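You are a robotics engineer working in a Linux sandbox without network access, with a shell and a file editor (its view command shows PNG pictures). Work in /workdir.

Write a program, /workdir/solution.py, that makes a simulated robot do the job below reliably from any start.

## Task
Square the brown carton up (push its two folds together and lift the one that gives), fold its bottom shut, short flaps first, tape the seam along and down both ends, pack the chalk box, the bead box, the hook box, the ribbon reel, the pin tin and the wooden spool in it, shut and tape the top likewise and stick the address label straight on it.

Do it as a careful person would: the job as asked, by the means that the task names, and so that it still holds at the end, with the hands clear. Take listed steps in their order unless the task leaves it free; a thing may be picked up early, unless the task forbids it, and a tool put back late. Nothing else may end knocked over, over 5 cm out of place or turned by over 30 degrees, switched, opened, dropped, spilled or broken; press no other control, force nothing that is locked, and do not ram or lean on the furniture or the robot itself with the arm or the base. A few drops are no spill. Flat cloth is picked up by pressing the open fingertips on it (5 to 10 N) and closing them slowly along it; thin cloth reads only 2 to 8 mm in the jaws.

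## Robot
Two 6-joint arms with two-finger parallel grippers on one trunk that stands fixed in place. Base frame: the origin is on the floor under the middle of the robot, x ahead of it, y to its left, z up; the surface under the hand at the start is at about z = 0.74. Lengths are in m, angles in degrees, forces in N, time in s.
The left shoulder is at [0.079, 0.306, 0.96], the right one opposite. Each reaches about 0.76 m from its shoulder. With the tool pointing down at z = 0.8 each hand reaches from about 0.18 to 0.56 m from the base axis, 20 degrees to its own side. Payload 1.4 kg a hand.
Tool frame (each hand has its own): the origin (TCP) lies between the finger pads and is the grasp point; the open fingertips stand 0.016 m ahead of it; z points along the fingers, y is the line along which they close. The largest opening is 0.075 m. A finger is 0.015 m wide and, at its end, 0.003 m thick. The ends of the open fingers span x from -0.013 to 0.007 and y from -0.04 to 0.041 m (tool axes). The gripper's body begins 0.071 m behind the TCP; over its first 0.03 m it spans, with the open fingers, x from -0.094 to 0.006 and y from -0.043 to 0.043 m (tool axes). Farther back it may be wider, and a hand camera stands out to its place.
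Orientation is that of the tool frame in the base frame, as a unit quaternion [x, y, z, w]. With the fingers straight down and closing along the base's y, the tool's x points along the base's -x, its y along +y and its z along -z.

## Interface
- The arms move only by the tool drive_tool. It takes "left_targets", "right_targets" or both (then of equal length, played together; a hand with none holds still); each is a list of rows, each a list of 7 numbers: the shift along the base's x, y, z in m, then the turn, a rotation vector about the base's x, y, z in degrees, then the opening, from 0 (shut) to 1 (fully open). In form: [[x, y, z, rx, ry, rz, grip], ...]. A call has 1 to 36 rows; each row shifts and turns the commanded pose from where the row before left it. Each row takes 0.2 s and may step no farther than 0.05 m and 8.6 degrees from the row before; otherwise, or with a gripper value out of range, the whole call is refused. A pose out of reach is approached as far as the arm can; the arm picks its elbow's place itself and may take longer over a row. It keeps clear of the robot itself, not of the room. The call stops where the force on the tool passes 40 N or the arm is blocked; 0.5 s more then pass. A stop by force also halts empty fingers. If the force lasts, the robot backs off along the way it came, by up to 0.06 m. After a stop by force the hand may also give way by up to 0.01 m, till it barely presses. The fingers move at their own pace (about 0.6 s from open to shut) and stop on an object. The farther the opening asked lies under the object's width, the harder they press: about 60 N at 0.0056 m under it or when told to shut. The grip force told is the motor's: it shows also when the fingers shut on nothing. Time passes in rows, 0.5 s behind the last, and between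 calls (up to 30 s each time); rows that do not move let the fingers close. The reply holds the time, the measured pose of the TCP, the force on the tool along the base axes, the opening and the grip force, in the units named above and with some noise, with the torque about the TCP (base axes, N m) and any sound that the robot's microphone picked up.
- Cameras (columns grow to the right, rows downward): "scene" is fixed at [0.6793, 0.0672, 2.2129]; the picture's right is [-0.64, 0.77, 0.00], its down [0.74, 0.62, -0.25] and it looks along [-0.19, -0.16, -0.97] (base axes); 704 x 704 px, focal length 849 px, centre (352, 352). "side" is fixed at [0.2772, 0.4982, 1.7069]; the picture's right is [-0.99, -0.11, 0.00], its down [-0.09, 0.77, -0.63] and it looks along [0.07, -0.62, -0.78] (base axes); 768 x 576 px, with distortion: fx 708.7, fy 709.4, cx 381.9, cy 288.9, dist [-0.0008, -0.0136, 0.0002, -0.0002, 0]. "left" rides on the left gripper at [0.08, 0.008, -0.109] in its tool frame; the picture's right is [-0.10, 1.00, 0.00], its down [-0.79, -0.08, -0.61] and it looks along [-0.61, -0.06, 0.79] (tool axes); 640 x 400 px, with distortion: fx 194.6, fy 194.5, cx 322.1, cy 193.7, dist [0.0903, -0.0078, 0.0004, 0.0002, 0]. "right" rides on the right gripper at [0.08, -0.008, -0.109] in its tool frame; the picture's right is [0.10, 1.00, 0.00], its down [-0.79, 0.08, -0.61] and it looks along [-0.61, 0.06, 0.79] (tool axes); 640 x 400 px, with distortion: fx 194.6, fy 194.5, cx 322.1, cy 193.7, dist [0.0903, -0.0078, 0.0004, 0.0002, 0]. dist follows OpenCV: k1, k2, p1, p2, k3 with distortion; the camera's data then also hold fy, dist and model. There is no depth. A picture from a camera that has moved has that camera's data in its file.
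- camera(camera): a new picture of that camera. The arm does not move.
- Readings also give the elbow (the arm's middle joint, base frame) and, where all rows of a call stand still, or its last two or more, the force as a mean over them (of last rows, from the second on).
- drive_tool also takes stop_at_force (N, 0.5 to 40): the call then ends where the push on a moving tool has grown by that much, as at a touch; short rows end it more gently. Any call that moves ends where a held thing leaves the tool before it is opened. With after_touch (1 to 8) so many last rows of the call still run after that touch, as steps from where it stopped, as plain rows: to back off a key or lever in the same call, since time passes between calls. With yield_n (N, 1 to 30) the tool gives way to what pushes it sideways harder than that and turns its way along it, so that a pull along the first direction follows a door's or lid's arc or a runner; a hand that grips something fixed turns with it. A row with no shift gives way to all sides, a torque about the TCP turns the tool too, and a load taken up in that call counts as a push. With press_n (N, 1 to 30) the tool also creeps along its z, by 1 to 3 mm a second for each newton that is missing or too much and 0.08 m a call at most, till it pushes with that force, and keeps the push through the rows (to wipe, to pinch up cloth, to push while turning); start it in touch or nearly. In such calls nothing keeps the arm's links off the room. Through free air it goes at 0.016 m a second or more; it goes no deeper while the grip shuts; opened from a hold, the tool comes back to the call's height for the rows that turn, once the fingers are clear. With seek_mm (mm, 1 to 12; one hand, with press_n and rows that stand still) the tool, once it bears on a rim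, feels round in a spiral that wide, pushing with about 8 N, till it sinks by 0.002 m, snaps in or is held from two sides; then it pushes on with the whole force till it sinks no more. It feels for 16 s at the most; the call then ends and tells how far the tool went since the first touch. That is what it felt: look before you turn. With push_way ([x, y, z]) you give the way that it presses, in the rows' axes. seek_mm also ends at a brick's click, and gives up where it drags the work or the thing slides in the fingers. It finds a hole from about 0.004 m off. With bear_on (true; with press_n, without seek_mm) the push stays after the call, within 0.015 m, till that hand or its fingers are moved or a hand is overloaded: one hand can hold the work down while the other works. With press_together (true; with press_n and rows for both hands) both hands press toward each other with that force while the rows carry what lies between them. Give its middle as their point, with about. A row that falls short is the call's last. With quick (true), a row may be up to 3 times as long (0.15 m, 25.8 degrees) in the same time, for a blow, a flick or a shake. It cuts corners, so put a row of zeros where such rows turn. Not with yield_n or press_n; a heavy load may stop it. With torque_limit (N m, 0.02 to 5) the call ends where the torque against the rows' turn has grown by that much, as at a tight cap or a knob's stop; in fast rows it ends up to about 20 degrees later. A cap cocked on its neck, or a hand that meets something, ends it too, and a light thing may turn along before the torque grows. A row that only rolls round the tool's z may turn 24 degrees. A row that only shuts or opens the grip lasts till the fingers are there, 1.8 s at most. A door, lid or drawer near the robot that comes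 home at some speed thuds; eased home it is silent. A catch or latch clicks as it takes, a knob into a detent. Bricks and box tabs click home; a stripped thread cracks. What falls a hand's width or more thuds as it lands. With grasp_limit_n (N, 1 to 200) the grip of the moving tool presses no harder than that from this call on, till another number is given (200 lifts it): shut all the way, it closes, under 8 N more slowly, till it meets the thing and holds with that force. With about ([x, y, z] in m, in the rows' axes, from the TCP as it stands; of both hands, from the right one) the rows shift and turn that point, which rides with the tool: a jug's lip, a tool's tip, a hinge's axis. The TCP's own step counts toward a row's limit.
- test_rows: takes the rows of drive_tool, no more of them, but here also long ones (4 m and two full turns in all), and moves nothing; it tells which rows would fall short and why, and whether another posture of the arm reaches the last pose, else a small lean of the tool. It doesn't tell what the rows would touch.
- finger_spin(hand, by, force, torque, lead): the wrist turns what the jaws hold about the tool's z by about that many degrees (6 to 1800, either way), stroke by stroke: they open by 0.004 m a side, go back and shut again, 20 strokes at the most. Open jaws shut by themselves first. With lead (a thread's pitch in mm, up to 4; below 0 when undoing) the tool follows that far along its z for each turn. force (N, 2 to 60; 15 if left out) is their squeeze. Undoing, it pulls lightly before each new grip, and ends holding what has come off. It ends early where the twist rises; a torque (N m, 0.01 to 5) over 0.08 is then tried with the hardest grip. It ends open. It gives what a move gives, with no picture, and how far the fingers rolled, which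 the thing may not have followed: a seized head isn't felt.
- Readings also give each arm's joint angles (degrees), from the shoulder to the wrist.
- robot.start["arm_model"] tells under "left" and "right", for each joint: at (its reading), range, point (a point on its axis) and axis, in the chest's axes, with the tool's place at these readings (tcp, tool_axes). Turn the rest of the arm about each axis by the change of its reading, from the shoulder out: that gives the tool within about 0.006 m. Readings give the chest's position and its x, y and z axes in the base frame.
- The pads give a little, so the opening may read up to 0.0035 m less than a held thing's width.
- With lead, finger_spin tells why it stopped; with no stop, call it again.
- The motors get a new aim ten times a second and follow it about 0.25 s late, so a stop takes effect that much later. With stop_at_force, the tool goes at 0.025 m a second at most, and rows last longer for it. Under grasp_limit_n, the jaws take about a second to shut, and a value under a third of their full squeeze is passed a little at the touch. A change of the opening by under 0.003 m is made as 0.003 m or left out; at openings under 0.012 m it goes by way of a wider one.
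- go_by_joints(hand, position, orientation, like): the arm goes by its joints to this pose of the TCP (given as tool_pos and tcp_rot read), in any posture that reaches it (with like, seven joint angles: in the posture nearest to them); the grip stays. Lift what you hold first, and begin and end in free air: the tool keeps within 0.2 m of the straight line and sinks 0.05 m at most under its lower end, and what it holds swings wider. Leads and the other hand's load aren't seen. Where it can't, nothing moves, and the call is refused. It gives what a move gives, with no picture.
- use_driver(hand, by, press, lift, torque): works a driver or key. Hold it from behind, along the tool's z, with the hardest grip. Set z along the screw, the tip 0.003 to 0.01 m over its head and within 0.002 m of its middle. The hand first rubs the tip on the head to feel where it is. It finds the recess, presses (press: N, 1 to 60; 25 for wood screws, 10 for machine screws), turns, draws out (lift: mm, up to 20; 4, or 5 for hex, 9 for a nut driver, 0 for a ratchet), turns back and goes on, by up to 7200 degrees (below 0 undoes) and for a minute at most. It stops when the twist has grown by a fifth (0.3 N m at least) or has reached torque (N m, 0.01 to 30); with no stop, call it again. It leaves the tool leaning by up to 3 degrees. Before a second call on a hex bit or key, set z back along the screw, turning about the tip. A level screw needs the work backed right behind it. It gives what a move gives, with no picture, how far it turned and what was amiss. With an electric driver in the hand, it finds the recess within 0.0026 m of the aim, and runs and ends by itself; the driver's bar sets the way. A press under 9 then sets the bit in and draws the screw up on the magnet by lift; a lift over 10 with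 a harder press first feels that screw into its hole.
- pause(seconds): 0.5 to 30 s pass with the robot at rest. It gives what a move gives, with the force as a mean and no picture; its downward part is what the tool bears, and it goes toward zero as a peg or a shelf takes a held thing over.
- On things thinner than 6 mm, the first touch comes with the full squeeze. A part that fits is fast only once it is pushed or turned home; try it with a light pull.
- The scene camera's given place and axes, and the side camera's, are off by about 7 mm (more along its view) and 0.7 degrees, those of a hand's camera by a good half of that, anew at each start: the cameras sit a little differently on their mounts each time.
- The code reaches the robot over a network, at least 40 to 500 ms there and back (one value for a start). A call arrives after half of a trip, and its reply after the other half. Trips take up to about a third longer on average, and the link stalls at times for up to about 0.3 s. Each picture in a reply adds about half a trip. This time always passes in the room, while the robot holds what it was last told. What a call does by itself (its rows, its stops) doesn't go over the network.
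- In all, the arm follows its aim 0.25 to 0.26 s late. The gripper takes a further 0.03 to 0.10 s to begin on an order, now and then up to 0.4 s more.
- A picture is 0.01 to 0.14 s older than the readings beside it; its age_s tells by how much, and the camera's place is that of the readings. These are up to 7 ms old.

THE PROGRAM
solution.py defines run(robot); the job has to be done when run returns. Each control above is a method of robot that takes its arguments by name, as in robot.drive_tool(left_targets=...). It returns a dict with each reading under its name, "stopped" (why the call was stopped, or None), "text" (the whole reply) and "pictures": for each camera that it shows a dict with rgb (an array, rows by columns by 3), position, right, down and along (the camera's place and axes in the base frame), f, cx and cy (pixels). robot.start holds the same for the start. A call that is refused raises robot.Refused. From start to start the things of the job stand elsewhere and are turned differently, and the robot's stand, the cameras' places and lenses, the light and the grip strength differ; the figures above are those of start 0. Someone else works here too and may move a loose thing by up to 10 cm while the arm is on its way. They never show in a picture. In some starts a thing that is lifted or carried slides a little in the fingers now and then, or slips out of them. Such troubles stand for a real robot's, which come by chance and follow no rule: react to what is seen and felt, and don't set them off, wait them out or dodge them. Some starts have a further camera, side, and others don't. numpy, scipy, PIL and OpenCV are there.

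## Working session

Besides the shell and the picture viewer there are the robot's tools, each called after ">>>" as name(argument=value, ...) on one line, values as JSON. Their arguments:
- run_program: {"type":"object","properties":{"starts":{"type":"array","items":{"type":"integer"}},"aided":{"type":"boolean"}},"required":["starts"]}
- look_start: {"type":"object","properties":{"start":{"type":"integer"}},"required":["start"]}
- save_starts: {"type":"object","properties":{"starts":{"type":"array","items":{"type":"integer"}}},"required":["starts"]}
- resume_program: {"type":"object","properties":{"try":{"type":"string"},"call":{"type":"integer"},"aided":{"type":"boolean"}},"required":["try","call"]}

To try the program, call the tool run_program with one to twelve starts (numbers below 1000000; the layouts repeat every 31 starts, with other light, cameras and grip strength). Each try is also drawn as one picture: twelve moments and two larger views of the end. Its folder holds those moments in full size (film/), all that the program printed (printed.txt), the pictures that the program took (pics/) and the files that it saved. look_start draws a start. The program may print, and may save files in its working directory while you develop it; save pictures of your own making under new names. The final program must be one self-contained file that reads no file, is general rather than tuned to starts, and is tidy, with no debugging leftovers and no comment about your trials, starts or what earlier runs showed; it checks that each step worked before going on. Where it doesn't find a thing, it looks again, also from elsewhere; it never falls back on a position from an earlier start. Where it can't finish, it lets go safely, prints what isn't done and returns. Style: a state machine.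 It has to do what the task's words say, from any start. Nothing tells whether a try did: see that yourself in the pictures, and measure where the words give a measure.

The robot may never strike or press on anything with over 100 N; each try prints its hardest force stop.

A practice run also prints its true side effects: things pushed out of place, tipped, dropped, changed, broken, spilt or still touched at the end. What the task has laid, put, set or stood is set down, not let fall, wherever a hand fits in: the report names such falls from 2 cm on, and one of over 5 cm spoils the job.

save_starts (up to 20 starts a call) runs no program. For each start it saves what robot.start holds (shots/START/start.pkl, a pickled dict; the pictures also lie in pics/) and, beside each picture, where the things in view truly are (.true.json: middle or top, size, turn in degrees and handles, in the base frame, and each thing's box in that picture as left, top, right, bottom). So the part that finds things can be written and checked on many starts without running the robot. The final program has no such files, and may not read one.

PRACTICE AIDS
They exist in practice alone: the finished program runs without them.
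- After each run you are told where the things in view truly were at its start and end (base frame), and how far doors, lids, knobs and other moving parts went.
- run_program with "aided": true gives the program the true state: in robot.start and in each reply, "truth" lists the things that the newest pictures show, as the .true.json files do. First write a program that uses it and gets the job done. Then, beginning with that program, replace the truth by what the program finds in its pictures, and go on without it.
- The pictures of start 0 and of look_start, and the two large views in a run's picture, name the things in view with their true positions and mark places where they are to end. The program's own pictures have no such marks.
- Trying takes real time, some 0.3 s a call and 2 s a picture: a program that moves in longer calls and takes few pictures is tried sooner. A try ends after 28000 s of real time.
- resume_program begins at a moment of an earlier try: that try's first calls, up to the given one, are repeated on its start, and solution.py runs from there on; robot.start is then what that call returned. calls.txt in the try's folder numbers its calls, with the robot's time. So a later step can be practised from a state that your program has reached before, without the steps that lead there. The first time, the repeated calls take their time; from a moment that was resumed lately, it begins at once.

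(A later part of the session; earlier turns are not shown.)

```bash
cd /workdir; cat src/job1.py | sed -n 1,330p
```

```text
from eyes import *


# ---------------------------------------------------------------- keeping track of things

SURE = {'flat carton': 0.35, 'rod block': 0.45, 'sheet': 0.55, 'label': 0.72, 'tape gun': 0.7}
LEAST_MARGIN = 0.5


def loose(place=0.008, yaw=3.0, skew=0.0, short=0.0, long=0.0, tilt=0.0):
    """How far the carton's pose and shape may be from what is thought."""
    return vec(place, place, 0.002 * tilt, tilt, tilt, yaw, skew, short, short, long, long) + 1e-6


def agree(a, b):
    """Whether two sightings are of a thing that lies the same way in the same place."""
    return math.dist(a.place[:2], b.place[:2]) < 0.016 and abs(a.yaw - b.yaw) < 12 and alike(a.kind, b.kind)


def likelihood(seen):
    return seen.score - 0.08 * (seen.kind in LEANING)


class Bench:
    """What the robot knows of the bench and the carton, and how it finds that out."""

    def __init__(self, robot):
        self.arms = Arms(robot)
        self.eyes = Eyes(robot, self.arms)
        self.room = Room()
        self.carton = self.hold = self.gun_place = self.held = self.label = None
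        self.slippery, self.bumps, self.fallen, self.packed = [], [], set(), {}
        self.least, self.across = LEAST_MARGIN, 0.0

    def required(self, plan, what):
        """The option of a plan that has margin enough. Each time that one has not, a little less is asked for."""
        margin, option = plan
        if margin < self.least:
            self.least = max(self.least - 2.5, -9)
            raise Trouble('there is no room to ' + what)
        return option

    def around(self, *without):
        """All that a travelling arm has to keep clear of."""
        return self.room.blocks(*without) + (self.carton.blocks() if self.carton else [])

    def park(self, hands=HANDS):
        for hand in sorted(hands, key=lambda h: -self.arms.pose(h)[2, 3]):
            self.arms.park(hand, self.around())

    def go(self, hand, T, opening=None, blocks=None, **options):
        """Takes a hand to T; the other one, if it is idle and in the way, makes room."""
        goal = arm_balls(hand, reach(hand, T), self.arms.shape(hand))
        if arms_gap(goal, self.arms.balls(other(hand))) < 0.1:
            self.park([other(hand)])
        self.arms.travel(hand, T, self.around() if blocks is None else blocks, opening, **options)

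    def go_both(self, poses, opening):
        goals = {h: arm_balls(h, reach(h, poses[h]), hand_balls(opening)) for h in HANDS}
        for hand in sorted(HANDS, key=lambda h: -min(arms_gap(goals[h], self.arms.balls(other(h))), 0.1)):
            self.arms.travel(hand, poses[hand], self.around(), opening)

    def region(self, name):
        """Where a thing is looked for: middle, reach, yaw, its swing, and the places that others take up."""
        room = self.room
        if name == 'flat carton':
            return vec(0.47, -0.22, TABLE), (0.28, 0.35), -88, 48
        if room.bench is None:
            ahead = {'rod block': (0.06, 0.5, 0), 'tape gun': (-0.07, -0.34, 0)}[name]
            return self.carton.middle + ahead, 0.2, 5, 25
        yaw = azimuth(room.bench[:3, 0])
        if name == 'tape gun' and name in room.seen:
            return room.seen[name].place, 0.36 if name in self.fallen else 0.15, room.seen[name].yaw, 180 if name in self.fallen else 60
        if name in Room.LANDMARKS:
            T = room.bench @ Room.LANDMARKS[name]
            return T[:3, 3], 0.13, azimuth(T[:3, 0]), 25
        if name == 'sheet':
            return apply(room.bench, (0.43, 0.48, 0)), 0.13, yaw, 25
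        if name == 'label':
            return apply(room.bench, (0.37, 0.82, 0)), 0.2, yaw - 90, 55
        others = [b for n in room.seen if n not in (name, 'rod block') for b in room.shapes(n)]
        taken = [standing(apply(room.bench, (*p, 0)), yaw, (1, 1, 0.2)) for p in ((-0.5, 0.8), (-0.5, 0), (0.4, 1.45))]
        taken += [Block(b.T, b.half + 0.012) for b in others]
        taken += [Block(shifted(b.T, lift * UP), b.half + 0.008) for b in self.carton.blocks() for lift in (0.015, 0.035)]
        if name in self.fallen:
            return apply(room.bench, (0.3, 0.5, 0)), (0.38, 0.55), 0, 180, vacancy(taken, others + [self.carton.solid()] + self.carton.blocks())
        return apply(room.bench, (0.23, 0.74, 0)), 0.29, 0, 180, vacancy(taken)

    def views_of(self, target, reach):
        """One view after another of a patch of the table: the scene camera's, then the hands' from several sides."""
        yield self.eyes.look('scene')
        hands = sorted(HANDS, key=lambda h: np.linalg.norm(target - arm_base(h)))
        for i, (x, y) in enumerate(((0, 0), (-0.5, 0), (0.5, 0), (0, -0.5), (0, 0.5))):
            hand = hands[i == 3]
            if self.eyes.watch(hand, target + np.max(reach) * vec(x, y, 0), 0.15, self.around(), 25 * i, distances=(0.3, 0.36, 0.43)):
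                yield self.eyes.look(hand)
                yield self.eyes.look('scene')

    def sight(self, view, name, *region, **options):
        """The best match of a thing in a view; one that has fallen may lie in any way."""
        kinds = [kind for kind in FALLEN if kind.startswith(name) and name in self.fallen] or [name]
        kinds += [was.kind for n, was in self.room.seen.items() if n == name and was.kind in LEANING]
        seen = max((search(view, kind, *region, **options) for kind in kinds), key=likelihood)
        yaw, period = self.room.seen.get(name, seen).yaw, min(STENCILS[seen.kind].period, 180 if name in ITEMS else 360)
        return Sighting(seen.kind, seen.place, yaw + wrap(seen.yaw - yaw, period or 1e-6), seen.score)

    def find(self, name, views=()):
        """Looks for a thing on the table, first in the given views and then in new ones."""
        region = self.region(name)
        patch = (self.room.seen[name].place, 0.3) if name in self.room.seen else region[:2]
        for view in itertools.chain(views, self.views_of(*patch)):
            sighting = self.sight(view, name, *region)
            if name == 'tape gun' and name in self.fallen and (sighting.score < 0.8 or sighting.kind in LEANING):
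                sighting = max(sighting, search_leaning(view, *region[:2]), key=likelihood)
            if sighting.score > SURE.get(name, 0.6):
                return sighting
        self.fallen.add(name)
        raise Trouble('the %s was not found' % name)

    def note(self, name, views=()):
        self.room.seen[name] = self.find(name, views)

    def approach(self, hand, name, hover, opening):
        """Takes a hand over a thing and checks that it has not been moved, from there or else from elsewhere."""
        was = self.room.seen[name]
        self.go(hand, hover(was), opening)
        seen = self.sight(self.eyes.look(hand), name, was.place, 0.03, was.yaw, 180 if name in ITEMS else 30)
        unclear = seen.score < 0.8 * SURE.get(name, 0.6)
        if unclear:
            self.park()
            found = self.find(name)
            seen = seen if seen.score > 0.55 * SURE.get(name, 0.6) and agree(seen, found) else found
        self.room.seen[name] = seen
        if not agree(seen, was):
            raise Trouble('the %s is not where it was seen' % name)
        if unclear:
            self.go(hand, hover(seen), opening)
        return seen

    def review(self):
        """Checks with the scene camera that the loose things in its sight are still in their places."""
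        view = self.eyes.look('scene')
        for name in [n for n in ('tape gun', 'label', *ITEMS) if n in self.room.seen]:
            was, eye = self.room.seen[name], view.T[:3, 3]
            P = np.array([vec(*b.T[:2, 3], was.place[2]) + d for b in self.room.shapes(name) for d in 0.025 * SHELL[SHELL[:, 2] == 0][::3]])
            far = np.linalg.norm(P - eye, axis=1, keepdims=True)
            if view.shows(P).all() and first_hits(eye, (P - eye) / far, self.carton.blocks())[0].min() > 8:
                sure = SURE.get(name, 0.6)
                if search(view, was.kind, was.place, 0.004, was.yaw, 0).score < 0.75 * sure:
                    seen = self.sight(view, name, *self.region(name))
                    TRACE('review', name, seen.score, seen.place - was.place)
                    self.room.seen[name] = seen if seen.score > sure else was

    def true_up(self, scene):
        """Views the flat carton from many poses to learn how the arms and cameras truly lie. Returns the views."""
        arms, C, sightings, views = self.arms, self.carton, [], []
        blocks = [Block(b.T, b.half + 0.025) for b in self.around()] + [standing((0.6, 0), 0, (0.85, 2, 0.1))]
        for hand in HANDS:
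            poses = [T for T in vantages(hand, C.middle, (0.29, 0.38)) if spare(hand, ik(hand, T)) > 10
                     and comfort({hand: T}, 0, blocks) > 10 and T[2, 3] > TABLE + 0.14]
            joints = np.array([ik(hand, T) for T in poses]) * vec(2, 2, 2, 1, 1, 0.7)
            picked = [0]
            while len(picked) < 5:
                picked.append(int(np.linalg.norm(joints[:, None] - joints[picked], axis=2).min(axis=1).argmax()))
            for i in sorted(picked[1:], key=lambda k: joints[k, 5]) + [0]:
                arms.travel(hand, poses[i], blocks, 0)
                view = self.eyes.look(hand)
                fit = Fit(C, loose(0, 0), [view])
                views.append(view)
                if fit.found > 80 and fit.support > 0.5:
                    sightings.append((hand, view.reads[hand], fit.moves[0] @ view.tool @ arms.truing[hand].mount,
                                      fit.P[-6:, -6:] * np.outer(view.spread, view.spread)))
            arms.park(hand, blocks)
        again = Fit(C, loose(0.006, 1.5), [self.eyes.look('scene')])
        if again.support < 0.5 or np.linalg.norm(again.shape.middle - C.middle) > 0.004:
            raise Trouble('the carton moved while it was measured')
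        truing, slide, misses = calibrate(sightings, C.middle)
        if min(sum(s[0] == h and m < 60 for s, m in zip(sightings, misses)) for h in HANDS) < 3:
            raise Trouble('the views of the carton do not agree')
        arms.true_up(truing)
        self.carton, self.eyes.doubt = C.but(slide @ C.T), 1.0
        scene.pivot, scene.spread = scene.T[:3, 3], vec(0.007, 0.007, 0.012, 0.7, 0.7, 0.7)
        self.eyes.scene_move = Fit(self.carton, loose(0, 0), [scene]).moves[0] @ self.eyes.scene_move
        return [self.eyes.place(view) for view in [scene] + views]

    def locate(self, spread, watchers=HANDS, cameras=(), guesses=()):
        """Fits the carton to the pictures of the scene camera, of some hands that go to look and of other cameras."""
        watchers = [h for h in watchers if self.eyes.watch(h, self.carton.middle, 0.16, self.around())]
        views, guesses = [self.eyes.look(camera) for camera in ('scene', *watchers, *cameras)], guesses or [self.carton]
        fits = [Fit(C, spread, views) for C in guesses]
        if max(fit.support for fit in fits) < 0.6:
            fits += [Fit(roughly(views[0], C), np.maximum(2 * spread, loose(0.015, 6)), views) for C in guesses]
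        fit = max(fits, key=lambda f: f.support * f.found ** 0.15)
        if fit.support < 0.4:
            raise Trouble('the carton does not look as it should')
        self.carton = fit.shape
        return self.carton
```

```bash
cd /workdir; cat src/carton.py; sed -n 1,60p src/plan.py; sed -n 100,112p src/plan.py; sed -n 155,170p src/plan.py; sed -n 745,831p src/plan.py
```

```text
from body import *


# ---------------------------------------------------------------- the carton's shape

LENGTH, WIDTH, BOARD, FLAP, SLOT = 0.22, 0.15, 0.0035, 0.075, 0.003
END = LENGTH / 2 + BOARD
SIDES = 'LRNF'
SHUT = dict.fromkeys(SIDES, 90.0)
RIM = {'L': 0.0475, 'R': 0.0475, 'N': 0.051, 'F': 0.051}
SPAN = {'L': WIDTH / 2, 'R': WIDTH / 2, 'N': LENGTH / 2, 'F': LENGTH / 2}
SHELL = np.array([(x, y, z) for x in np.linspace(-1, 1, 9) for y in np.linspace(-1, 1, 7) for z in (0, 0.15, 0.4, 1)
                  if max(abs(x), abs(y)) == 1])


class Carton:
    """Pose and shape of the carton.

    Its frame sits in the middle of the near long wall: x runs along that wall to the right, y across
    to the far wall and z toward the end that is worked on. The sides are Left, Right, Near and Far.
    A flap's angle is 0 in line with its wall and 90 when shut. Sealed: the other end is shut."""

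    def __init__(self, T, skew, flaps=None, sealed=False):
        self.T, self.skew, self.sealed = T, skew, sealed
        self.flaps = dict.fromkeys(SIDES, 0.0) | (flaps or {})
        self.e, self.f, self.w = T[:3, :3].T
        self.g = T[:3, :3] @ heading(skew)
        self.middle = T[:3, 3] + WIDTH / 2 * self.g
        self.yaw = azimuth(self.e)
        self.top = self.middle + (RIM['N'] + BOARD) * self.w

    def but(self, T=None, skew=None, **flaps):
        return Carton(self.T if T is None else T, self.skew if skew is None else skew, self.flaps | flaps, self.sealed)

    def nudged(self, d):
        """The carton after a shift (3), a turn about its middle (3) and changes of skew (1) and flaps (4)."""
        T = shifted(about(self.middle, spin(d[3:6])) @ self.T, d[:3])
        return self.but(T, self.skew + d[6], **{k: self.flaps[k] + x for k, x in zip(SIDES, d[7:])})

    def hinge(self, k):
        """The middle of a flap's crease, the inward normal of its wall and the crease's direction."""
        if k in 'LR':
            s = 1 if k == 'R' else -1
            return self.middle + s * LENGTH / 2 * self.e + RIM[k] * self.w, s * cross(self.w, self.g), self.g
        s = 1 if k == 'F' else -1
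        return self.middle + s * WIDTH / 2 * self.g + RIM[k] * self.w, -s * self.f, self.e

    def blocks(self, without=''):
        """The boards: for each side its flap at the working end, its wall and its other flap."""
        out = []
        for k in SIDES:
            p, n, t = self.hinge(k)
            for i, (root, way, angle, size) in enumerate([
                    (p, self.w, self.flaps[k], FLAP), (p, -self.w, 0, 2 * RIM[k]),
                    (p - 2 * RIM[k] * self.w, -self.w, 90 * self.sealed, FLAP)]):
                c, s = cos_sin(angle)
                along, outward = c * way + s * n, s * way - c * n
                T = frame(root + size / 2 * along + BOARD / 2 * outward, np.column_stack([t, along, outward]))
                if i or k not in without:
                    out.append(Block(T, (SPAN[k] - (SLOT if i != 1 else 0), size / 2, BOARD / 2), True))
        return out

    def points(self):
        """Points all round the walls and the straight flaps."""
        along, across, up = SHELL.T
        low, high = (RIM['N'] + (BOARD if shut else FLAP) for shut in (self.sealed, min(self.flaps.values()) > 80))
        return (self.middle + np.outer(along * (LENGTH / 2 + BOARD), self.e) + np.outer(across * (WIDTH / 2 + BOARD), self.g)
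                + np.outer(up * (low + high) - low, self.w))

    def solid(self):
        """One block round the squared carton without the flaps of its working end."""
        open_end = 0 if self.sealed else FLAP / 2
        half = vec(LENGTH / 2, WIDTH / 2, RIM['N'] + open_end) + BOARD
        return Block(frame(self.middle - open_end * self.w, self.T[:3, :3]), half, True)
from room import *


# ---------------------------------------------------------------- poses for the work on the carton

def lying_flat(middle, yaw):
    e = heading(yaw)
    return Carton(frame(vec(*middle[:2], TABLE + BOARD) - WIDTH / 2 * e, np.column_stack([e, UP, cross(e, UP)])), 2)


def upright(middle, yaw, sealed, **flaps):
    z = TABLE + RIM['N'] + (BOARD if sealed else FLAP)
    return Carton(frame(vec(*middle[:2], z) - WIDTH / 2 * heading(yaw + 90), rz(yaw)), 90, flaps, sealed)


def near_foot(C):
    return vec(*(C.T[:3, 3] - BOARD * C.f)[:2], TABLE)


def tilted(C, angle):
    """A standing carton, tipped toward the robot over its near lower edge."""
    return C.but(about(near_foot(C), turn(C.e, angle)) @ C.T)


def rolled_up(C):
    """The standing carton that would become this lying one if it were tipped over."""
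    standing_here = upright(C.middle, C.yaw, C.sealed).but(skew=C.skew)
    return standing_here.but(shifted(standing_here.T, (C.T - tilted(standing_here, 90).T)[:3, 3] * (1, 1, 0)))


def free_room(C, room, blocks):
    """How many millimetres the carton stays clear of the blocks and of the table's front edge."""
    P = C.points()
    return 1000 * min(distances(P, blocks).min() - 0.008, room.inland(P) - 0.005)


def pin_pose(C, R, along):
    return tipped(C.T[:3, 3] + along * C.e + (RIM['L'] + FLAP) * C.w, R)


def fold_pose(C, R, depth, angle):
    return tipped(C.T[:3, 3] + LENGTH / 2 * C.e + depth * C.w + WIDTH * C.but(skew=angle).g, R)


def plan_squaring(C, blocks):
    """How the left hand pins the lower layer and how the right one lifts the right fold."""
    pins = [(axes(-UP - ahead * C.w + aside * C.e, -C.w), along)
            for ahead, aside, along in variants((0.72, 0.58, 0.45), (0.3, 0.6, 0.9), (0.02, -0.01, -0.04))]
    lifters = [(pointing(C.yaw + 180 + az, dip, roll), depth)
               for az, dip, roll, depth in variants((-10, -35, 15), (63, 55, 72), (90, -90), (0.035, -0.02))]
    shapes = {a: blocks + C.but(skew=a).blocks() for a in (135, 2, 90, 60)}

    def plan_pin(lifter):
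        return best(pins, lambda pin: (comfort({'left': pin_pose(C, *pin), 'right': fold_pose(C, *lifter, a)}, 0, shapes[a]) for a in shapes), 12)

    def margins(lifter):
        yield most
        for a, out in ((2, 0), (90, 0), (135, 0), (2, 0.018)):
            yield comfort({'right': shifted(fold_pose(C, *lifter, a), out * C.e)}, 0, shapes[a]) + 300 * out
        yield plan_pin(lifter)[0]
        return plan_clamp([(folds(c, depth), blocks) for c in (C, goal)], variants((10, 30, -10, 45), (55, 65, 45, 75, 35), ROLLS))

    margin, depth = best((0, 0.04, -0.04, 0.06, 0.08, -0.08, 0.105), lambda d: [plan(d)[0]], 10)
    return margin, (plan(depth)[1], depth)


def squaring_margins(C, room, blocks):
    yield 1000 * min(distances(C.but(skew=a).points(), blocks).min() for a in (135, 2)) + 3
    yield 1000 * room.inland(pin_pose(C, np.eye(3), 0)[:3, 3]) - 30
    yield plan_raising(C.but(skew=72), upright((0.39, -0.19), -78, False), [])[0] + 2
    yield plan_squaring(C, blocks)[0]




def plan_raising(C, end, blocks):
    def margins(option):
        steps = raising(C, end, *option)
        for T in (backed(steps[0][1], 0.035), backed(set_down(steps[-1][0], option[1]), 0.036)):
            yield comfort({'right': T}, 0.04, blocks) + 4
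        for c, T in steps[::-1]:
            yield comfort({'right': T}, 0, blocks)
        for c, T in steps[3:-1]:
            yield 1000 * distances(c.points(), blocks).min()

    return best(variants((30, 37, 44), (-90, 90), (0.02, 0.06)), margins, 8)


SWING_HEIGHT, PIVOT, HANDLE = 0.09, (-0.058, -0.032), (0.0, 0.03)
def places(x, y, yaws):
    """Places round a preferred one, the nearest first."""
    steps = np.arange(-7, 8) * 0.02
    grid = sorted(itertools.product(steps, steps, range(len(yaws))), key=lambda p: math.hypot(p[0], p[1], 0.025 * p[2]))
    return [((x + dx, y + dy), yaws[i]) for dx, dy, i in grid]


def best_spot(spots, margins, enough):
    """The best of the spots or, if none is good enough, of those close round that one."""
    (x, y), yaw = best(spots, margins, enough)[1]
    steps = variants(*[(0, 0.007, -0.007, 0.014, -0.014)] * 2, (0, 3, -3))
    return best([((x + dx, y + dy), yaw + turned) for dx, dy, turned in steps], margins, enough)


def best_place(spots, sealed, margins, room, blocks, enough=11.0):
    def all_margins(spot):
        C = upright(*spot, sealed)
        yield free_room(C, room, blocks)
        yield from margins(C, blocks)

    margin, spot = best_spot(spots, all_margins, enough)
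    return margin, upright(*spot, sealed)


def short_flap_margins(C, blocks):
    for hand in HANDS:
        yield max(spare(hand, ik(hand, pressing(C, hand, (swing, 55, 0), PRESS)[0])) for swing in (0, 30))
    yield plan_press(C, blocks)[0]
    for k in 'LR':
        yield plan_squeeze(C, k, blocks)[0] + 5
        yield plan_bend(C, k, BEND[k], blocks)[0]


def swinging_margins(C, blocks, start, end):
    C = C.but(**SHUT)
    yield 1000 * min(distances(c.points(), blocks).min() for c in (swung(C, 30), swung(C, 60), turned_over(C))) - 10
    yield plan_raising(turned_over(C), end, blocks)[0] + 4
    yield plan_swing(C, blocks)[0]
    yield max(plan_carry(start, C, blocks)[0] + 6, 2)


def clear_of_gun(C, seen, room):
    """Where a standing carton that hems the gun in can be shifted to, if anywhere."""
    def margins(goal, blocks):
        yield (gun_gap(seen, [goal.solid()]) - now - 20) / 5
        yield 14 - 40 * math.dist(goal.middle[:2], FOLDING_SPOTS[0][0])
        yield 3 * (gun_gap(seen, [C.but(blend(C.T, goal.T, 0.3)).solid()]) - now)
        yield plan_carry(goal, goal, blocks)[0] + 5

    now = gun_gap(seen, [C.solid()])
    if C.w[2] > 0.5 and now < 50:
        margin, goal = best_place(places(*C.middle[:2], C.yaw + vec(0, -12, 12)), C.sealed, margins, room, room.blocks(), 8)
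        return goal if margin > 1 else None


def lying_place(C, end, room, blocks):
    """Where a lying carton can be shifted to, so that it can be stood up from there."""
    def moved(place, yaw):
        return C.but(shifted(about(C.middle, rz(yaw - C.yaw)) @ C.T, vec(*place, C.middle[2]) - C.middle))

    def margins(c):
        yield free_room(c, room, blocks)
        yield plan_raising(c, end, blocks)[0] + 4
        yield plan_carry(C, c, blocks)[0] + 8

    return best((moved(*spot) for spot in places(0.45, -0.2, (-76, -86))), margins, 10)


def taping_margins(C, blocks):
    for place in ((0.16, -0.06, 88), (-0.13, -0.055, 38)):
        yield comfort({'right': working_gun(C, *place) @ WORK_HOLD}, 0.02, blocks, gun_load(WORK_HOLD)[:-1])
    yield comfort({'left': paddle_pose(C, (0, 10))}, 0, blocks)
    yield plan_paddle(C, blocks)[0]
    yield plan_steady(C, blocks)[0]


def sealing_margins(C, blocks):
    yield from taping_margins(C, blocks)
    for k in 'FN':
        yield plan_bend(C.but(L=85, R=85, N=40 * (k == 'F')), k, BEND[k], blocks)[0] + 2


FOLDING_SPOTS = places(0.42, -0.17, (-78, -86, -70))
SEALING_SPOTS = places(0.475, -0.22, (-52, -57, -47, -62, -42))
SWINGING_SPOTS = places(0.5, -0.2, (-76, -84, -68))
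PACKING_SPOTS = places(0.44, -0.21, (-76, -71, -81, -66))
WORK_ZONE = standing((0.56, -0.25), 12, (0.52, 0.4, 0.05))
```

```bash
cd /workdir; cat src/find.py; cat src/room.py; cat v/spool2.py
```

```text
from calib import *


# ---------------------------------------------------------------- finding things by their tops

GREY, WHITE, PRINTED, DARK = (-0.08, 0, 0), (0.3, 0, 0), (0.2, 0, 0), (-0.8, -0.05, 0)
BLUE, PURPLE, ORANGE, GREEN = (-0.2, -0.77, 0), (-0.32, -0.11, -0.45), (-0.2, 0.95, 0.13), (-0.3, -0.35, 0.28)
RED, WOOD, BROWN = (-0.45, 0.8, -0.5), (-0.1, 0.46, 0.04), (-0.37, 0.59, 0.06)
YELLOW, RIBBON, STEEL = (-0.2, 1.0, 0.3), (-0.55, -0.7, 0.55), (-0.2, 0.05, 0)


def tone(colours):
    return np.tanh(np.asarray(colours, np.float32) * np.float32((1.3, 1.2, 2.0)))


class Stencil:
    """What the top of a thing looks like.

    A part is its middle, its radius or half sizes and its colour; later parts cover earlier ones.
    The ground is expected in a border round them. The look repeats after the period, in degrees.
    A top with a slope rises along its x."""

    def __init__(self, height, period, border, *parts, slope=0):
        self.height, self.period, self.border, self.parts, self.slope = height, period, border, parts, slope
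        self.radius = max(np.linalg.norm(np.abs(p) + h) if np.ndim(h) else np.linalg.norm(p) + h for p, h, _ in parts)

    def outside(self, xy):
        """For each part, how far outside of it the points lie."""
        return [(np.abs(xy - p) - h).max(axis=-1) if np.ndim(h) else np.linalg.norm(xy - p, axis=-1) - h
                for p, h, _ in self.parts]

    def coat(self, xy, cell, tones):
        """The tones at points of the top, laid over others."""
        for d, (_, _, colour) in zip(self.outside(xy), self.parts):
            tones = tones + (tone(colour) - tones) * ramp(-d, -cell, cell)[..., None]
        return tones

    def paint(self, xy, cell, eye, ground):
        """Tones and weights at points of the level plane as seen from the eye. The thing's sides have no weight."""
        eye, points = eye @ ry(-self.slope), xy @ ry(-self.slope)[:2]
        xy = (eye + (points - eye) * eye[2] / (eye[2] - points[..., 2:]))[..., :2]
        foot = eye[:2] * self.height / max(eye[2], 0.05)
        d = np.min(self.outside(xy), axis=0)
        sides = np.min([self.outside(xy - s * foot) for s in (0.25, 0.5, 0.75, 1)], axis=(0, 1))
        weights = np.maximum(ramp(-d, -cell, 0), 0.5 * ramp(self.border - d, 0, cell) * ramp(sides, -cell, 0))
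        return self.coat(xy, cell, tone(ground)), weights


class Solid:
    """A box or, if it has a rim, a round thing, with the looks of its faces."""

    def __init__(self, size, top, bottom, front, body, rim=None):
        self.half, self.top, self.bottom, self.front, self.body, self.rim = vec(*size) / 2, top, bottom, front, body, rim

    def extent(self, R):
        """How far it reaches from its middle along each axis when it is turned by R."""
        return np.hypot(*R.T[:2]) * self.half[0] + np.abs(R[:, 2]) * self.half[2] if self.rim else np.abs(R) @ self.half

    def cast(self, eye, d, up, cell):
        """How far along each of the rays d from the eye it is met, and its tone there."""
        h = self.half
        near, far = (-np.sign(d) * h - eye) / d, (np.sign(d) * h - eye) / d
        if self.rim:
            a, b = (d[:, :2] ** 2).sum(axis=1), d[:, :2] @ eye[:2]
            root = np.sqrt(np.maximum(b * b - a * (eye[:2] @ eye[:2] - h[0] ** 2), 0))
            near[:, :2], far[:, :2] = ((-b - root) / a)[:, None], ((-b + root) / a)[:, None]
        depth, face, plain, end = near.max(axis=1), near.argmax(axis=1)[:, None], tone(self.body), self.top if eye[2] > 0 else self.bottom
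        P = eye + d * depth[:, None]
        if self.rim:
            tones, normal = np.where(np.abs(P[:, 2:]) > h[2] - 0.003, tone(self.rim), plain), P * (1, 1, 0) / h[0]
        else:
            tones, normal = np.where((face == 1) & (eye[1] < 0), self.front.coat(P[:, ::2], cell, plain), plain), np.sign(P) * (face == (0, 1, 2))
        tones, normal = np.where(face == 2, end.coat(P[:, :2], cell, plain), tones), np.where(face == 2, np.sign(eye[2]) * UP, normal)
        tones[:, 0] -= 0.35 * (1 - normal @ up) * (1 + tones[:, 0])
        return np.where(depth < far.min(axis=1), depth, math.inf), tones


class Figure:
    """What a thing on the table looks like from all sides. Its parts are solids, each with its frame."""

    def __init__(self, period, *parts):
        self.period, self.border, self.parts = period, 0.022, parts
        middles, halves = np.array([T[:3, 3] for T, _ in parts]), np.array([solid.extent(T[:3, :3]) for T, solid in parts])
        spans = np.abs(middles) + halves
        self.size, self.radius = tuple(np.round(2 * spans.max(axis=0), 4)), np.linalg.norm(spans[:, :2], axis=1).max()
        self.height = (halves - middles)[:, 2].max()

    def paint(self, xy, cell, eye, ground):
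        d = np.dstack([xy, 0 * xy[..., 0]]) - eye + 1e-9
        depths, tones, lengths = np.full(d.shape[:2], math.inf), 0 * d + tone(ground), np.linalg.norm(d, axis=2)
        for T, solid in self.parts:
            R, way = T[:3, :3], T[:3, 3] - eye
            near = d @ way > lengths * math.sqrt(max(way @ way - solid.half @ solid.half, 0))
            depth, tone_there = solid.cast(-way @ R, d[near] @ R, R[2], cell)
            tones[near], depths[near] = np.where((depth < depths[near])[:, None], tone_there, tones[near]), np.minimum(depth, depths[near])
        away = cell * cv2.distanceTransform(np.isinf(depths).astype(np.uint8), cv2.DIST_L2, 3)
        return cv2.GaussianBlur(tones, (0, 0), 0.7), np.where(away == 0, 1, 0.5 * (away < 0.01))


def box_looks(size, colour, *label):
    def face(a, b, *colours):
        return Stencil(size[2], 180, 0.01, ((0, 0), vec(a, b) / 2, colour), *[((0, 0), vec(0.43 * a, 0.275 * b), c) for c in colours])

    return Solid(size, face(*size[:2], *label), face(*size[:2]), face(*size[::2], *label), colour)


def round_looks(size, top, bottom, body, rim):
    ends = [Stencil(size[2], 0, 0.01, *[((0, 0), *ring) for ring in [(size[0] / 2, rim), *rings]]) for rings in (top, bottom)]
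    return Solid(size, *ends, None, body, rim)


ITEMS = {'chalk box': (0.056, 0.044, 0.024), 'bead box': (0.05, 0.036, 0.034), 'hook box': (0.058, 0.038, 0.02),
         'ribbon reel': (0.052, 0.052, 0.028), 'pin tin': (0.046, 0.046, 0.026), 'wooden spool': (0.036, 0.036, 0.041)}
BOXES = {'chalk box': BLUE, 'bead box': PURPLE, 'hook box': ORANGE}
ROUNDS = {'ribbon reel': ([(0.0145, GREEN), (0.0045, DARK)], [], RIBBON, WHITE), 'pin tin': ([(0.0195, RED)], [], PRINTED, WHITE),
          'wooden spool': ([(0.004, DARK)], [(0.004, DARK)], YELLOW, WOOD)}
LOOKS = {name: box_looks(size, BOXES[name], PRINTED) if name in BOXES else round_looks(size, *ROUNDS[name]) for name, size in ITEMS.items()}

# The tape gun's x runs along its handle and its z along the roll's axle. Its parts: handle, roll, roller, tape and side plate.
GUN_PARTS = [(frame((0.007, 0, 0)), box_looks((0.13, 0.0215, 0.032), RED)),
             (frame((0.128, 0.026, 0)), round_looks((0.104, 0.104, 0.05), [(0.036, RED)], [(0.036, RED)], ORANGE, ORANGE)),
             (frame((0.232, -0.035, 0)), round_looks((0.028, 0.028, 0.052), [], [], ORANGE, DARK)),
             (frame((0.197, 0, 0), rz(-62)), box_looks((0.09, 0.002, 0.048), ORANGE)),
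             (frame((0.108, 0.011, -0.028)), box_looks((0.104, 0.066, 0.002), STEEL)),
             (frame((0.185, -0.005, -0.028), rz(-27)), box_looks((0.1, 0.036, 0.002), STEEL))]
# Its roll and pitch in each of the ways in which it can rest on the table, and in which it can lean on something.
GUN_RESTS = {'tape gun': (0, 0), 'tape gun on its roll': (-90, 21), 'tape gun on its roller': (90, 8), 'tape gun upside down': (-180, 0)}
LEANING = {'leaning gun %d %d' % lie: lie for lie in itertools.product(range(-180, 180, 15), range(-72, 73, 8))}
GUN_LIES = {kind: frame(R=ry(-pitch) @ rx(roll)) for kind, (roll, pitch) in (GUN_RESTS | LEANING).items()}

LIES = {' upright': np.eye(3), ' upside down': rx(180), ' on its side': rx(90), ' on its other side': rx(-90), ' on its end': ry(90)}
FALLEN = {name + lie: Figure(360 * (name in BOXES or i > 1), (frame(R=R), LOOKS[name]))
          for name in ITEMS for i, (lie, R) in enumerate(LIES.items()) if name in BOXES or i < 3}
FALLEN |= {kind: Figure(360, *[(lie @ T, solid) for T, solid in GUN_PARTS]) for kind, lie in GUN_LIES.items()}
SIZES = ITEMS | {kind: figure.size for kind, figure in FALLEN.items()}
STENCILS = {
    **FALLEN, **{name: LOOKS[name].top for name in ITEMS},
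    'label': Stencil(0.075, 360, 0.008, ((0, 0.029), (0.058, 0.054), DARK), ((0, 0), (0.038, 0.057), WHITE),
                     ((0, -0.034), (0.026, 0.01), GREY)),
    'stuck label': Stencil(0, 360, 0.012, ((0, 0), (0.057, 0.038), WHITE), ((-0.033, 0), (0.013, 0.028), GREY)),
    'rod block': Stencil(0.028, 180, 0.02, ((0, 0), (0.115, 0.025), BROWN)),
    'sheet': Stencil(0.003, 360, 0.02, ((0.05, 0), (0.05, 0.205), PRINTED), ((0.052, 0.1), (0.026, 0.038), BROWN),
                     ((0.047, -0.1), (0.036, 0.05), BROWN), ((0.03, -0.1), (0.018, 0.027), PRINTED), slope=58),
    'flat carton': Stencil(0.008, 180, 0.025, ((0, 0), (0.185, 0.125), BROWN))}


def alike(kind, other_kind):
    """Whether a thing takes up the same room when it lies in either way."""
    return np.allclose(SIZES.get(kind, 0), SIZES.get(other_kind, 0), atol=0.003)


class Sighting:
    """Where the top of a thing was seen, how it is turned and how well it matched (up to 1). Its kind names the stencil."""

    def __init__(self, kind, place, yaw, score=1.0):
        self.kind, self.place, self.yaw, self.score = kind, place, yaw, score
        self.T = frame(place, rz(yaw))


def grain(tones, cell):
    """The way that edges run in a picture, as unit vectors of their doubled angle, or nothing where there are none."""
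    smooth = cv2.GaussianBlur(tones, (0, 0), 0.001 / cell)
    x, y = (cv2.Sobel(smooth, -1, i, 1 - i, scale=0.001 / 8 / cell) for i in (0, 1))
    return np.dstack([(x * x - y * y).sum(axis=2), (2 * x * y).sum(axis=2)]) / ((x * x + y * y).sum(axis=2, keepdims=True) + 0.02 ** 2)


def match(view, kind, centre, reach, yaws, cell, ground, vacant=None):
    """The best match of a stencil in the level plane through the centre, within a reach along x and y.

    If given, vacant tells at which points the thing can be."""
    stencil = STENCILS[kind]
    m = math.ceil((stencil.radius + stencil.border) / cell)
    nx, ny = (np.ceil(np.broadcast_to(reach, 2) / cell).astype(int) + m)
    xy = cell * np.stack(np.mgrid[-nx:nx + 1, -ny:ny + 1], axis=-1)
    P = centre + np.dstack([xy, 0 * xy[..., 0]])
    coarse = P[1::3, 1::3].reshape(-1, 3)
    shown, free = (cv2.resize(mask.reshape(P[1::3, 1::3, 0].shape).astype(np.float32), P.shape[1::-1])
                   for mask in (view.shows(coarse), vacant(coarse, view.T[:3, 3]) if vacant else np.ones(len(coarse))))
    seen = tone(view.read(cv2.merge([view.light, view.warm, view.green]), view.pixels(P))) * shown[..., None]
    planes, ignored = [*cv2.split(seen), (seen * seen).sum(axis=2)], np.float32((0.97, 0.75, 0.75))
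    best, places, free = Sighting(kind, centre, 0.0, -1.0), P[m:-m, m:-m], free[m:-m, m:-m]
    edges = kind in FALLEN and grain(seen, cell) * cv2.erode(shown, None, iterations=2)[..., None]
    for yaw in yaws:
        R = rz(yaw)
        tones, weights = stencil.paint(xy[nx - m:nx + m + 1, ny - m:ny + m + 1] @ R[:2, :2], cell, (view.T[:3, 3] - centre) @ R, ground)
        tones, weights = tones.astype(np.float32), (weights / weights.sum()).astype(np.float32)
        pattern = (tones - ignored * (tones * weights[..., None]).sum(axis=(0, 1))) * weights[..., None]
        sums = np.dstack([cv2.matchTemplate(plane, weights, cv2.TM_CCORR) for plane in planes])
        own, power = (pattern * tones).sum(), np.maximum(sums[..., 3] - sums[..., :3] ** 2 @ ignored, 0)
        score = cv2.matchTemplate(seen, pattern, cv2.TM_CCORR) / np.sqrt(own * (power + 0.1 * own))
        if kind in FALLEN:
            lines = grain(tones, cell)
            score = 0.5 * score + 0.6 * cv2.matchTemplate(edges, lines, cv2.TM_CCORR) / (lines * lines).sum()
        score *= free
        i, j = np.unravel_index(score.argmax(), score.shape)
        if score[i, j] > best.score:
            best = Sighting(kind, places[i, j], float(yaw), float(score[i, j]))
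    return best


def vacancy(taken, screens=None):
    """A test for points that lie outside of the taken blocks; with screens, an eye must also look down on them freely."""
    def vacant(P, eye):
        far = np.linalg.norm(P - eye, axis=1)
        rays = (P - eye) / far[:, None]
        in_sight = not screens or (rays[:, 2] < -0.6) & (first_hits(eye, rays, screens)[0] > far)
        return (distances(P, taken) > 0) & in_sight

    return vacant


def search(view, kind, centre, reach, yaw=0.0, swing=180.0, vacant=None, floor=TABLE):
    """Looks for a thing that stands on the table or on a floor of card, first coarsely and then finely."""
    stencil, ground = STENCILS[kind], GREY if floor == TABLE else BROWN
    centre, swing = vec(centre[0], centre[1], floor + stencil.height), min(swing, stencil.period / 2)
    cell = float(np.clip(stencil.radius / 16, 0.003 if kind in FALLEN else 0.002, 0.005))
    step = min(15.0, math.degrees(4 * cell / stencil.radius))
    rough = match(view, kind, centre, reach, yaw + np.arange(-swing, swing + 0.1, step), cell, ground, vacant)
    turns = np.linspace(-0.7 * step, 0.7 * step, 11) if stencil.period else [0.0]
    return match(view, kind, rough.place, 3 * cell, rough.yaw + np.array(turns), cell / 2.5, ground)


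def search_leaning(view, centre, reach):
    """Looks for a tape gun that leans on something: among a few ways to lean first, then among the neighbours of the best."""
    def near(seen):
        lie = vec(*LEANING[seen.kind])
        for kind in [k for k in LEANING if np.abs(wrap(LEANING[k] - lie, 360)).max() < 16]:
            yield match(view, kind, vec(*seen.place[:2], TABLE + FALLEN[kind].height), 0.05, seen.yaw + np.arange(-15, 16, 3), 0.004, GREY)

    def climb(seen, score=-1.0):
        top = max(near(seen), key=lambda s: s.score)
        return climb(top, top.score) if top.score > score else seen

    red = cv2.dilate(((view.warm > 0.45) & (view.green < -0.25)).astype(np.float32), None, iterations=12)
    rough = [match(view, kind, vec(*centre[:2], TABLE + FALLEN[kind].height), reach, range(0, 360, 10), 0.008, GREY,
                   lambda P, eye: view.read(red, view.pixels(P[None]))[0])
             for kind, (roll, pitch) in LEANING.items() if roll % 45 == 0 and pitch % 24 == 0]
    return max(map(climb, sorted(rough, key=lambda s: -s.score)[:3]), key=lambda s: s.score)


LABEL_HALF, LABEL_HELD = vec(0.057, 0.038), -0.042
LABEL_RIM = np.array([(x, s * 0.038, 0, s) for x in np.linspace(-0.03, 0.05, 9) for s in (1, -1)]
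                     + [(0.057, y, 1, 0) for y in np.linspace(-0.033, 0.033, 14)])


def drooping(xy, poses):
    """Points of a label that is held by one end, for rows of its shift along and across, its turn and its droop."""
    along, across, turned, droop = poses.T[:, :, None]
    free = xy[:, 0] - LABEL_HELD
    share = np.minimum(free[:, None] * (np.arange(6) + 0.5) / 6 / (LABEL_HALF[0] - LABEL_HELD), 1)
    slope = np.radians(droop[..., None]) * (1 - (1 - share) ** 3)
    x, z, c, s = free * np.cos(slope).mean(axis=-1), -free * np.sin(slope).mean(axis=-1), np.cos(np.radians(turned)), np.sin(np.radians(turned))
    return np.stack([LABEL_HELD + along + c * x - s * xy[:, 1], across + s * x + c * xy[:, 1], z], axis=-1)


def search_hanging(view, L):
    """How well the rim of a label shows that leaves the fingers in the frame L, and how it has shifted and turned in them."""
    pale = np.tanh(1.5 * (view.light - view.warm) + 0.3).astype(np.float32)
    shown, pose = view.shows(apply(L, drooping(LABEL_RIM, vec(0, 0, 0, 35)[None])[0])), vec(0, 0, 0, 35)
    for size, count, band in ((1.0, 4, 0.005), (0.5, 2, 0.0035), (0.2, 2, 0.0025)):
        poses = pose + size * vec(0.004, 0.004, 5, 8) * np.array(list(itertools.product(range(-count, count + 1), repeat=4)))
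        inner, outer = (view.read(pale, view.pixels(apply(L, drooping(LABEL_RIM[:, :2] + d * LABEL_RIM[:, 2:], poses)))) for d in (-band, band))
        scores = (np.tanh(1.5 * (inner - outer)) * shown).mean(axis=1)
        pose = poses[scores.argmax()]
    return scores.max(), shifted(about(vec(LABEL_HELD, 0, 0), rz(pose[2])), vec(*pose[:2], 0))
from find import *


# ---------------------------------------------------------------- the room

def item_blocks(kind, place, yaw, raised=0.0):
    size = vec(*SIZES[kind]) + raised * UP
    if STENCILS[kind].period:
        return [standing(place, yaw, size)]
    return [standing(place, a, size * (1, 0.414, 1)) for a in (0, 45, 90, 135)]


def gun_at(place, yaw, kind='tape gun'):
    return Sighting(kind, vec(*place[:2], TABLE + STENCILS[kind].height), yaw)


def lying_gun(seen):
    return seen.T @ GUN_LIES[seen.kind]


def gun_blocks(G):
    return [Block(G @ frame((u, v, 0)), (*half, 0.029)) for u, v, *half in
            ((0.01, 0, 0.065, 0.011), (0.128, 0.026, 0.05, 0.05), (0.21, -0.015, 0.0375, 0.035))]


class Room:
    """What has been seen on the bench, and the blocks that the arms have to keep clear of.

    The bench's frame has its origin at the table's front edge, where the side wall meets it."""

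    LANDMARKS = {'tape gun': frame((0.122, 0.133, 0), rz(8)), 'rod block': frame((0.257, 0.983, 0))}

    def __init__(self):
        self.seen = {}
        self.bench = None

    def anchor(self):
        """Places the bench by the landmarks that were seen."""
        names = [n for n in self.LANDMARKS if n in self.seen]
        seen, known = [self.seen[n].T for n in names], [self.LANDMARKS[n] for n in names]
        yaw = azimuth(seen[-1][:3, 0]) - azimuth(known[-1][:3, 0])
        spans = [(poses[-1] - poses[0])[:2, 3] for poses in (seen, known)]
        agree = len(names) == 2 and abs(np.linalg.norm(spans[0]) - np.linalg.norm(spans[1])) < 0.025
        if agree and abs(azimuth(spans[0]) - azimuth(spans[1]) - yaw) < 6:
            yaw = azimuth(spans[0]) - azimuth(spans[1])
        self.bench = frame(seen[-1][:3, 3] - rz(yaw) @ known[-1][:3, 3], rz(yaw))
        self.bench[2, 3] = TABLE

    def shapes(self, name):
        T = frame((*self.seen[name].place[:2], TABLE), rz(self.seen[name].yaw))
        if name == 'sheet':
            return [Block(T @ frame(R=ry(-58)) @ frame((0.146, 0, -0.03)), (0.15, 0.21, 0.033))]
        if name in ITEMS:
            return item_blocks(self.seen[name].kind, T[:3, 3], self.seen[name].yaw, 0.007)
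        if name == 'tape gun':
            return gun_blocks(lying_gun(self.seen[name]))
        feeder = ((0.027, (0.12, 0.118, 0.075)), (-0.03, (0.076, 0.054, 0.075)))
        return [standing(apply(T, (0, y, 0)), self.seen[name].yaw, size) for y, size in feeder]

    def blocks(self, *without):
        if self.bench is None:
            return [standing(p, 0, size) for p, size in (((0.6, 0), (0.85, 2, 0.1)), ((0.5, -0.81), (2, 0.5, 2)),
                                                         ((0.9, 0), (0.5, 2, 0.27)), ((0.8, 0.6), (0.55, 0.95, 0.24)))]
        fixtures = [((0.0, -0.241), (3.0, 0.5, 2.0)), ((0.94, 0.5), (0.5, 3.0, 2.0)),
                    ((0.257, 0.983), (0.24, 0.052, 0.03)), ((0.24, 0.983), (0.18, 0.012, 0.105)),
                    ((0.347, 0.983), (0.045, 0.035, 0.23)), ((0.067, 1.27), (0.03, 0.6, 0.035)),
                    ((0.25, 1.4), (0.22, 0.7, 0.12)), ((0.58, 1.3), (0.25, 0.54, 0.27))]
        blocks = [standing(apply(self.bench, (*p, 0)), azimuth(self.bench[:3, 0]), size) for p, size in fixtures]
        return blocks + [b for name in self.seen if name not in (*without, 'rod block') for b in self.shapes(name)]

    def inland(self, P):
        """How far behind the table's front edge the points lie at the least."""
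        return apply(inv(self.bench), P)[..., 0].min()
from ld import *
import json,re; from PIL import Image; sys.path.insert(0,'/workdir/tools'); from pic import pic
def view(j,p,cam,w):
    c=json.load(open(p.replace('.png','.json'))); c['rgb']=np.array(Image.open(p).convert('RGB')); c.setdefault('f',c.get('fx')); v=View(c)
    v.reads={h:j.arms.read(h) for h in HANDS}; v.camera=cam; v.shapes={h:hand_balls(w)[:-4] for h in HANDS}; v.given=v.T
    if cam in HANDS: v.reads[cam]=v.T@inv(j.eyes.mount[cam]); v.reads[other(cam)]=fk(other(cam),PARK[other(cam)])
    return j.eyes.place(v)
R=collections.defaultdict(list)
for d in sorted(glob.glob('/workdir/runs/122_*')+glob.glob('/workdir/runs/113_*')+glob.glob('/workdir/runs/111_*')):
    run=d.split('/')[-1].replace('_start','/')
    for n,name,cam,sc,e in re.findall(r'see@(\d+) (\w+ \w+) (left|right) ([\d.]+) \[(.*?)\]',open(d+'/trace.txt').read()):
        n=int(n); e=np.array(e.split(),float)
        if name not in ITEMS or np.abs(e).max()>15 or n<35: continue
        j=load(run,n)
        if name not in j.room.seen or j.room.seen[name].kind!=name: continue
        was=j.room.seen[name]; v=view(j,pic(run,n),cam,gape(name,0))
        a,b=[search(v,k,was.place,0.03) for k in (name,name+' upright')]
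        if abs(a.score-float(sc))<0.08: R[name].append([a.score,b.score,*e,*(e+1000*(b.place-a.place)[:2])])
for k,x in R.items(): x=np.array(x); print(k,len(x),'top',np.sort(x[:,0])[:5].round(2),'fig',np.sort(x[:,1])[:5].round(2),'err top',np.percentile(np.hypot(*x[:,2:4].T),[50,90,100]).round(1),'fig',np.percentile(np.hypot(*x[:,4:6].T),[50,90,100]).round(1))
```

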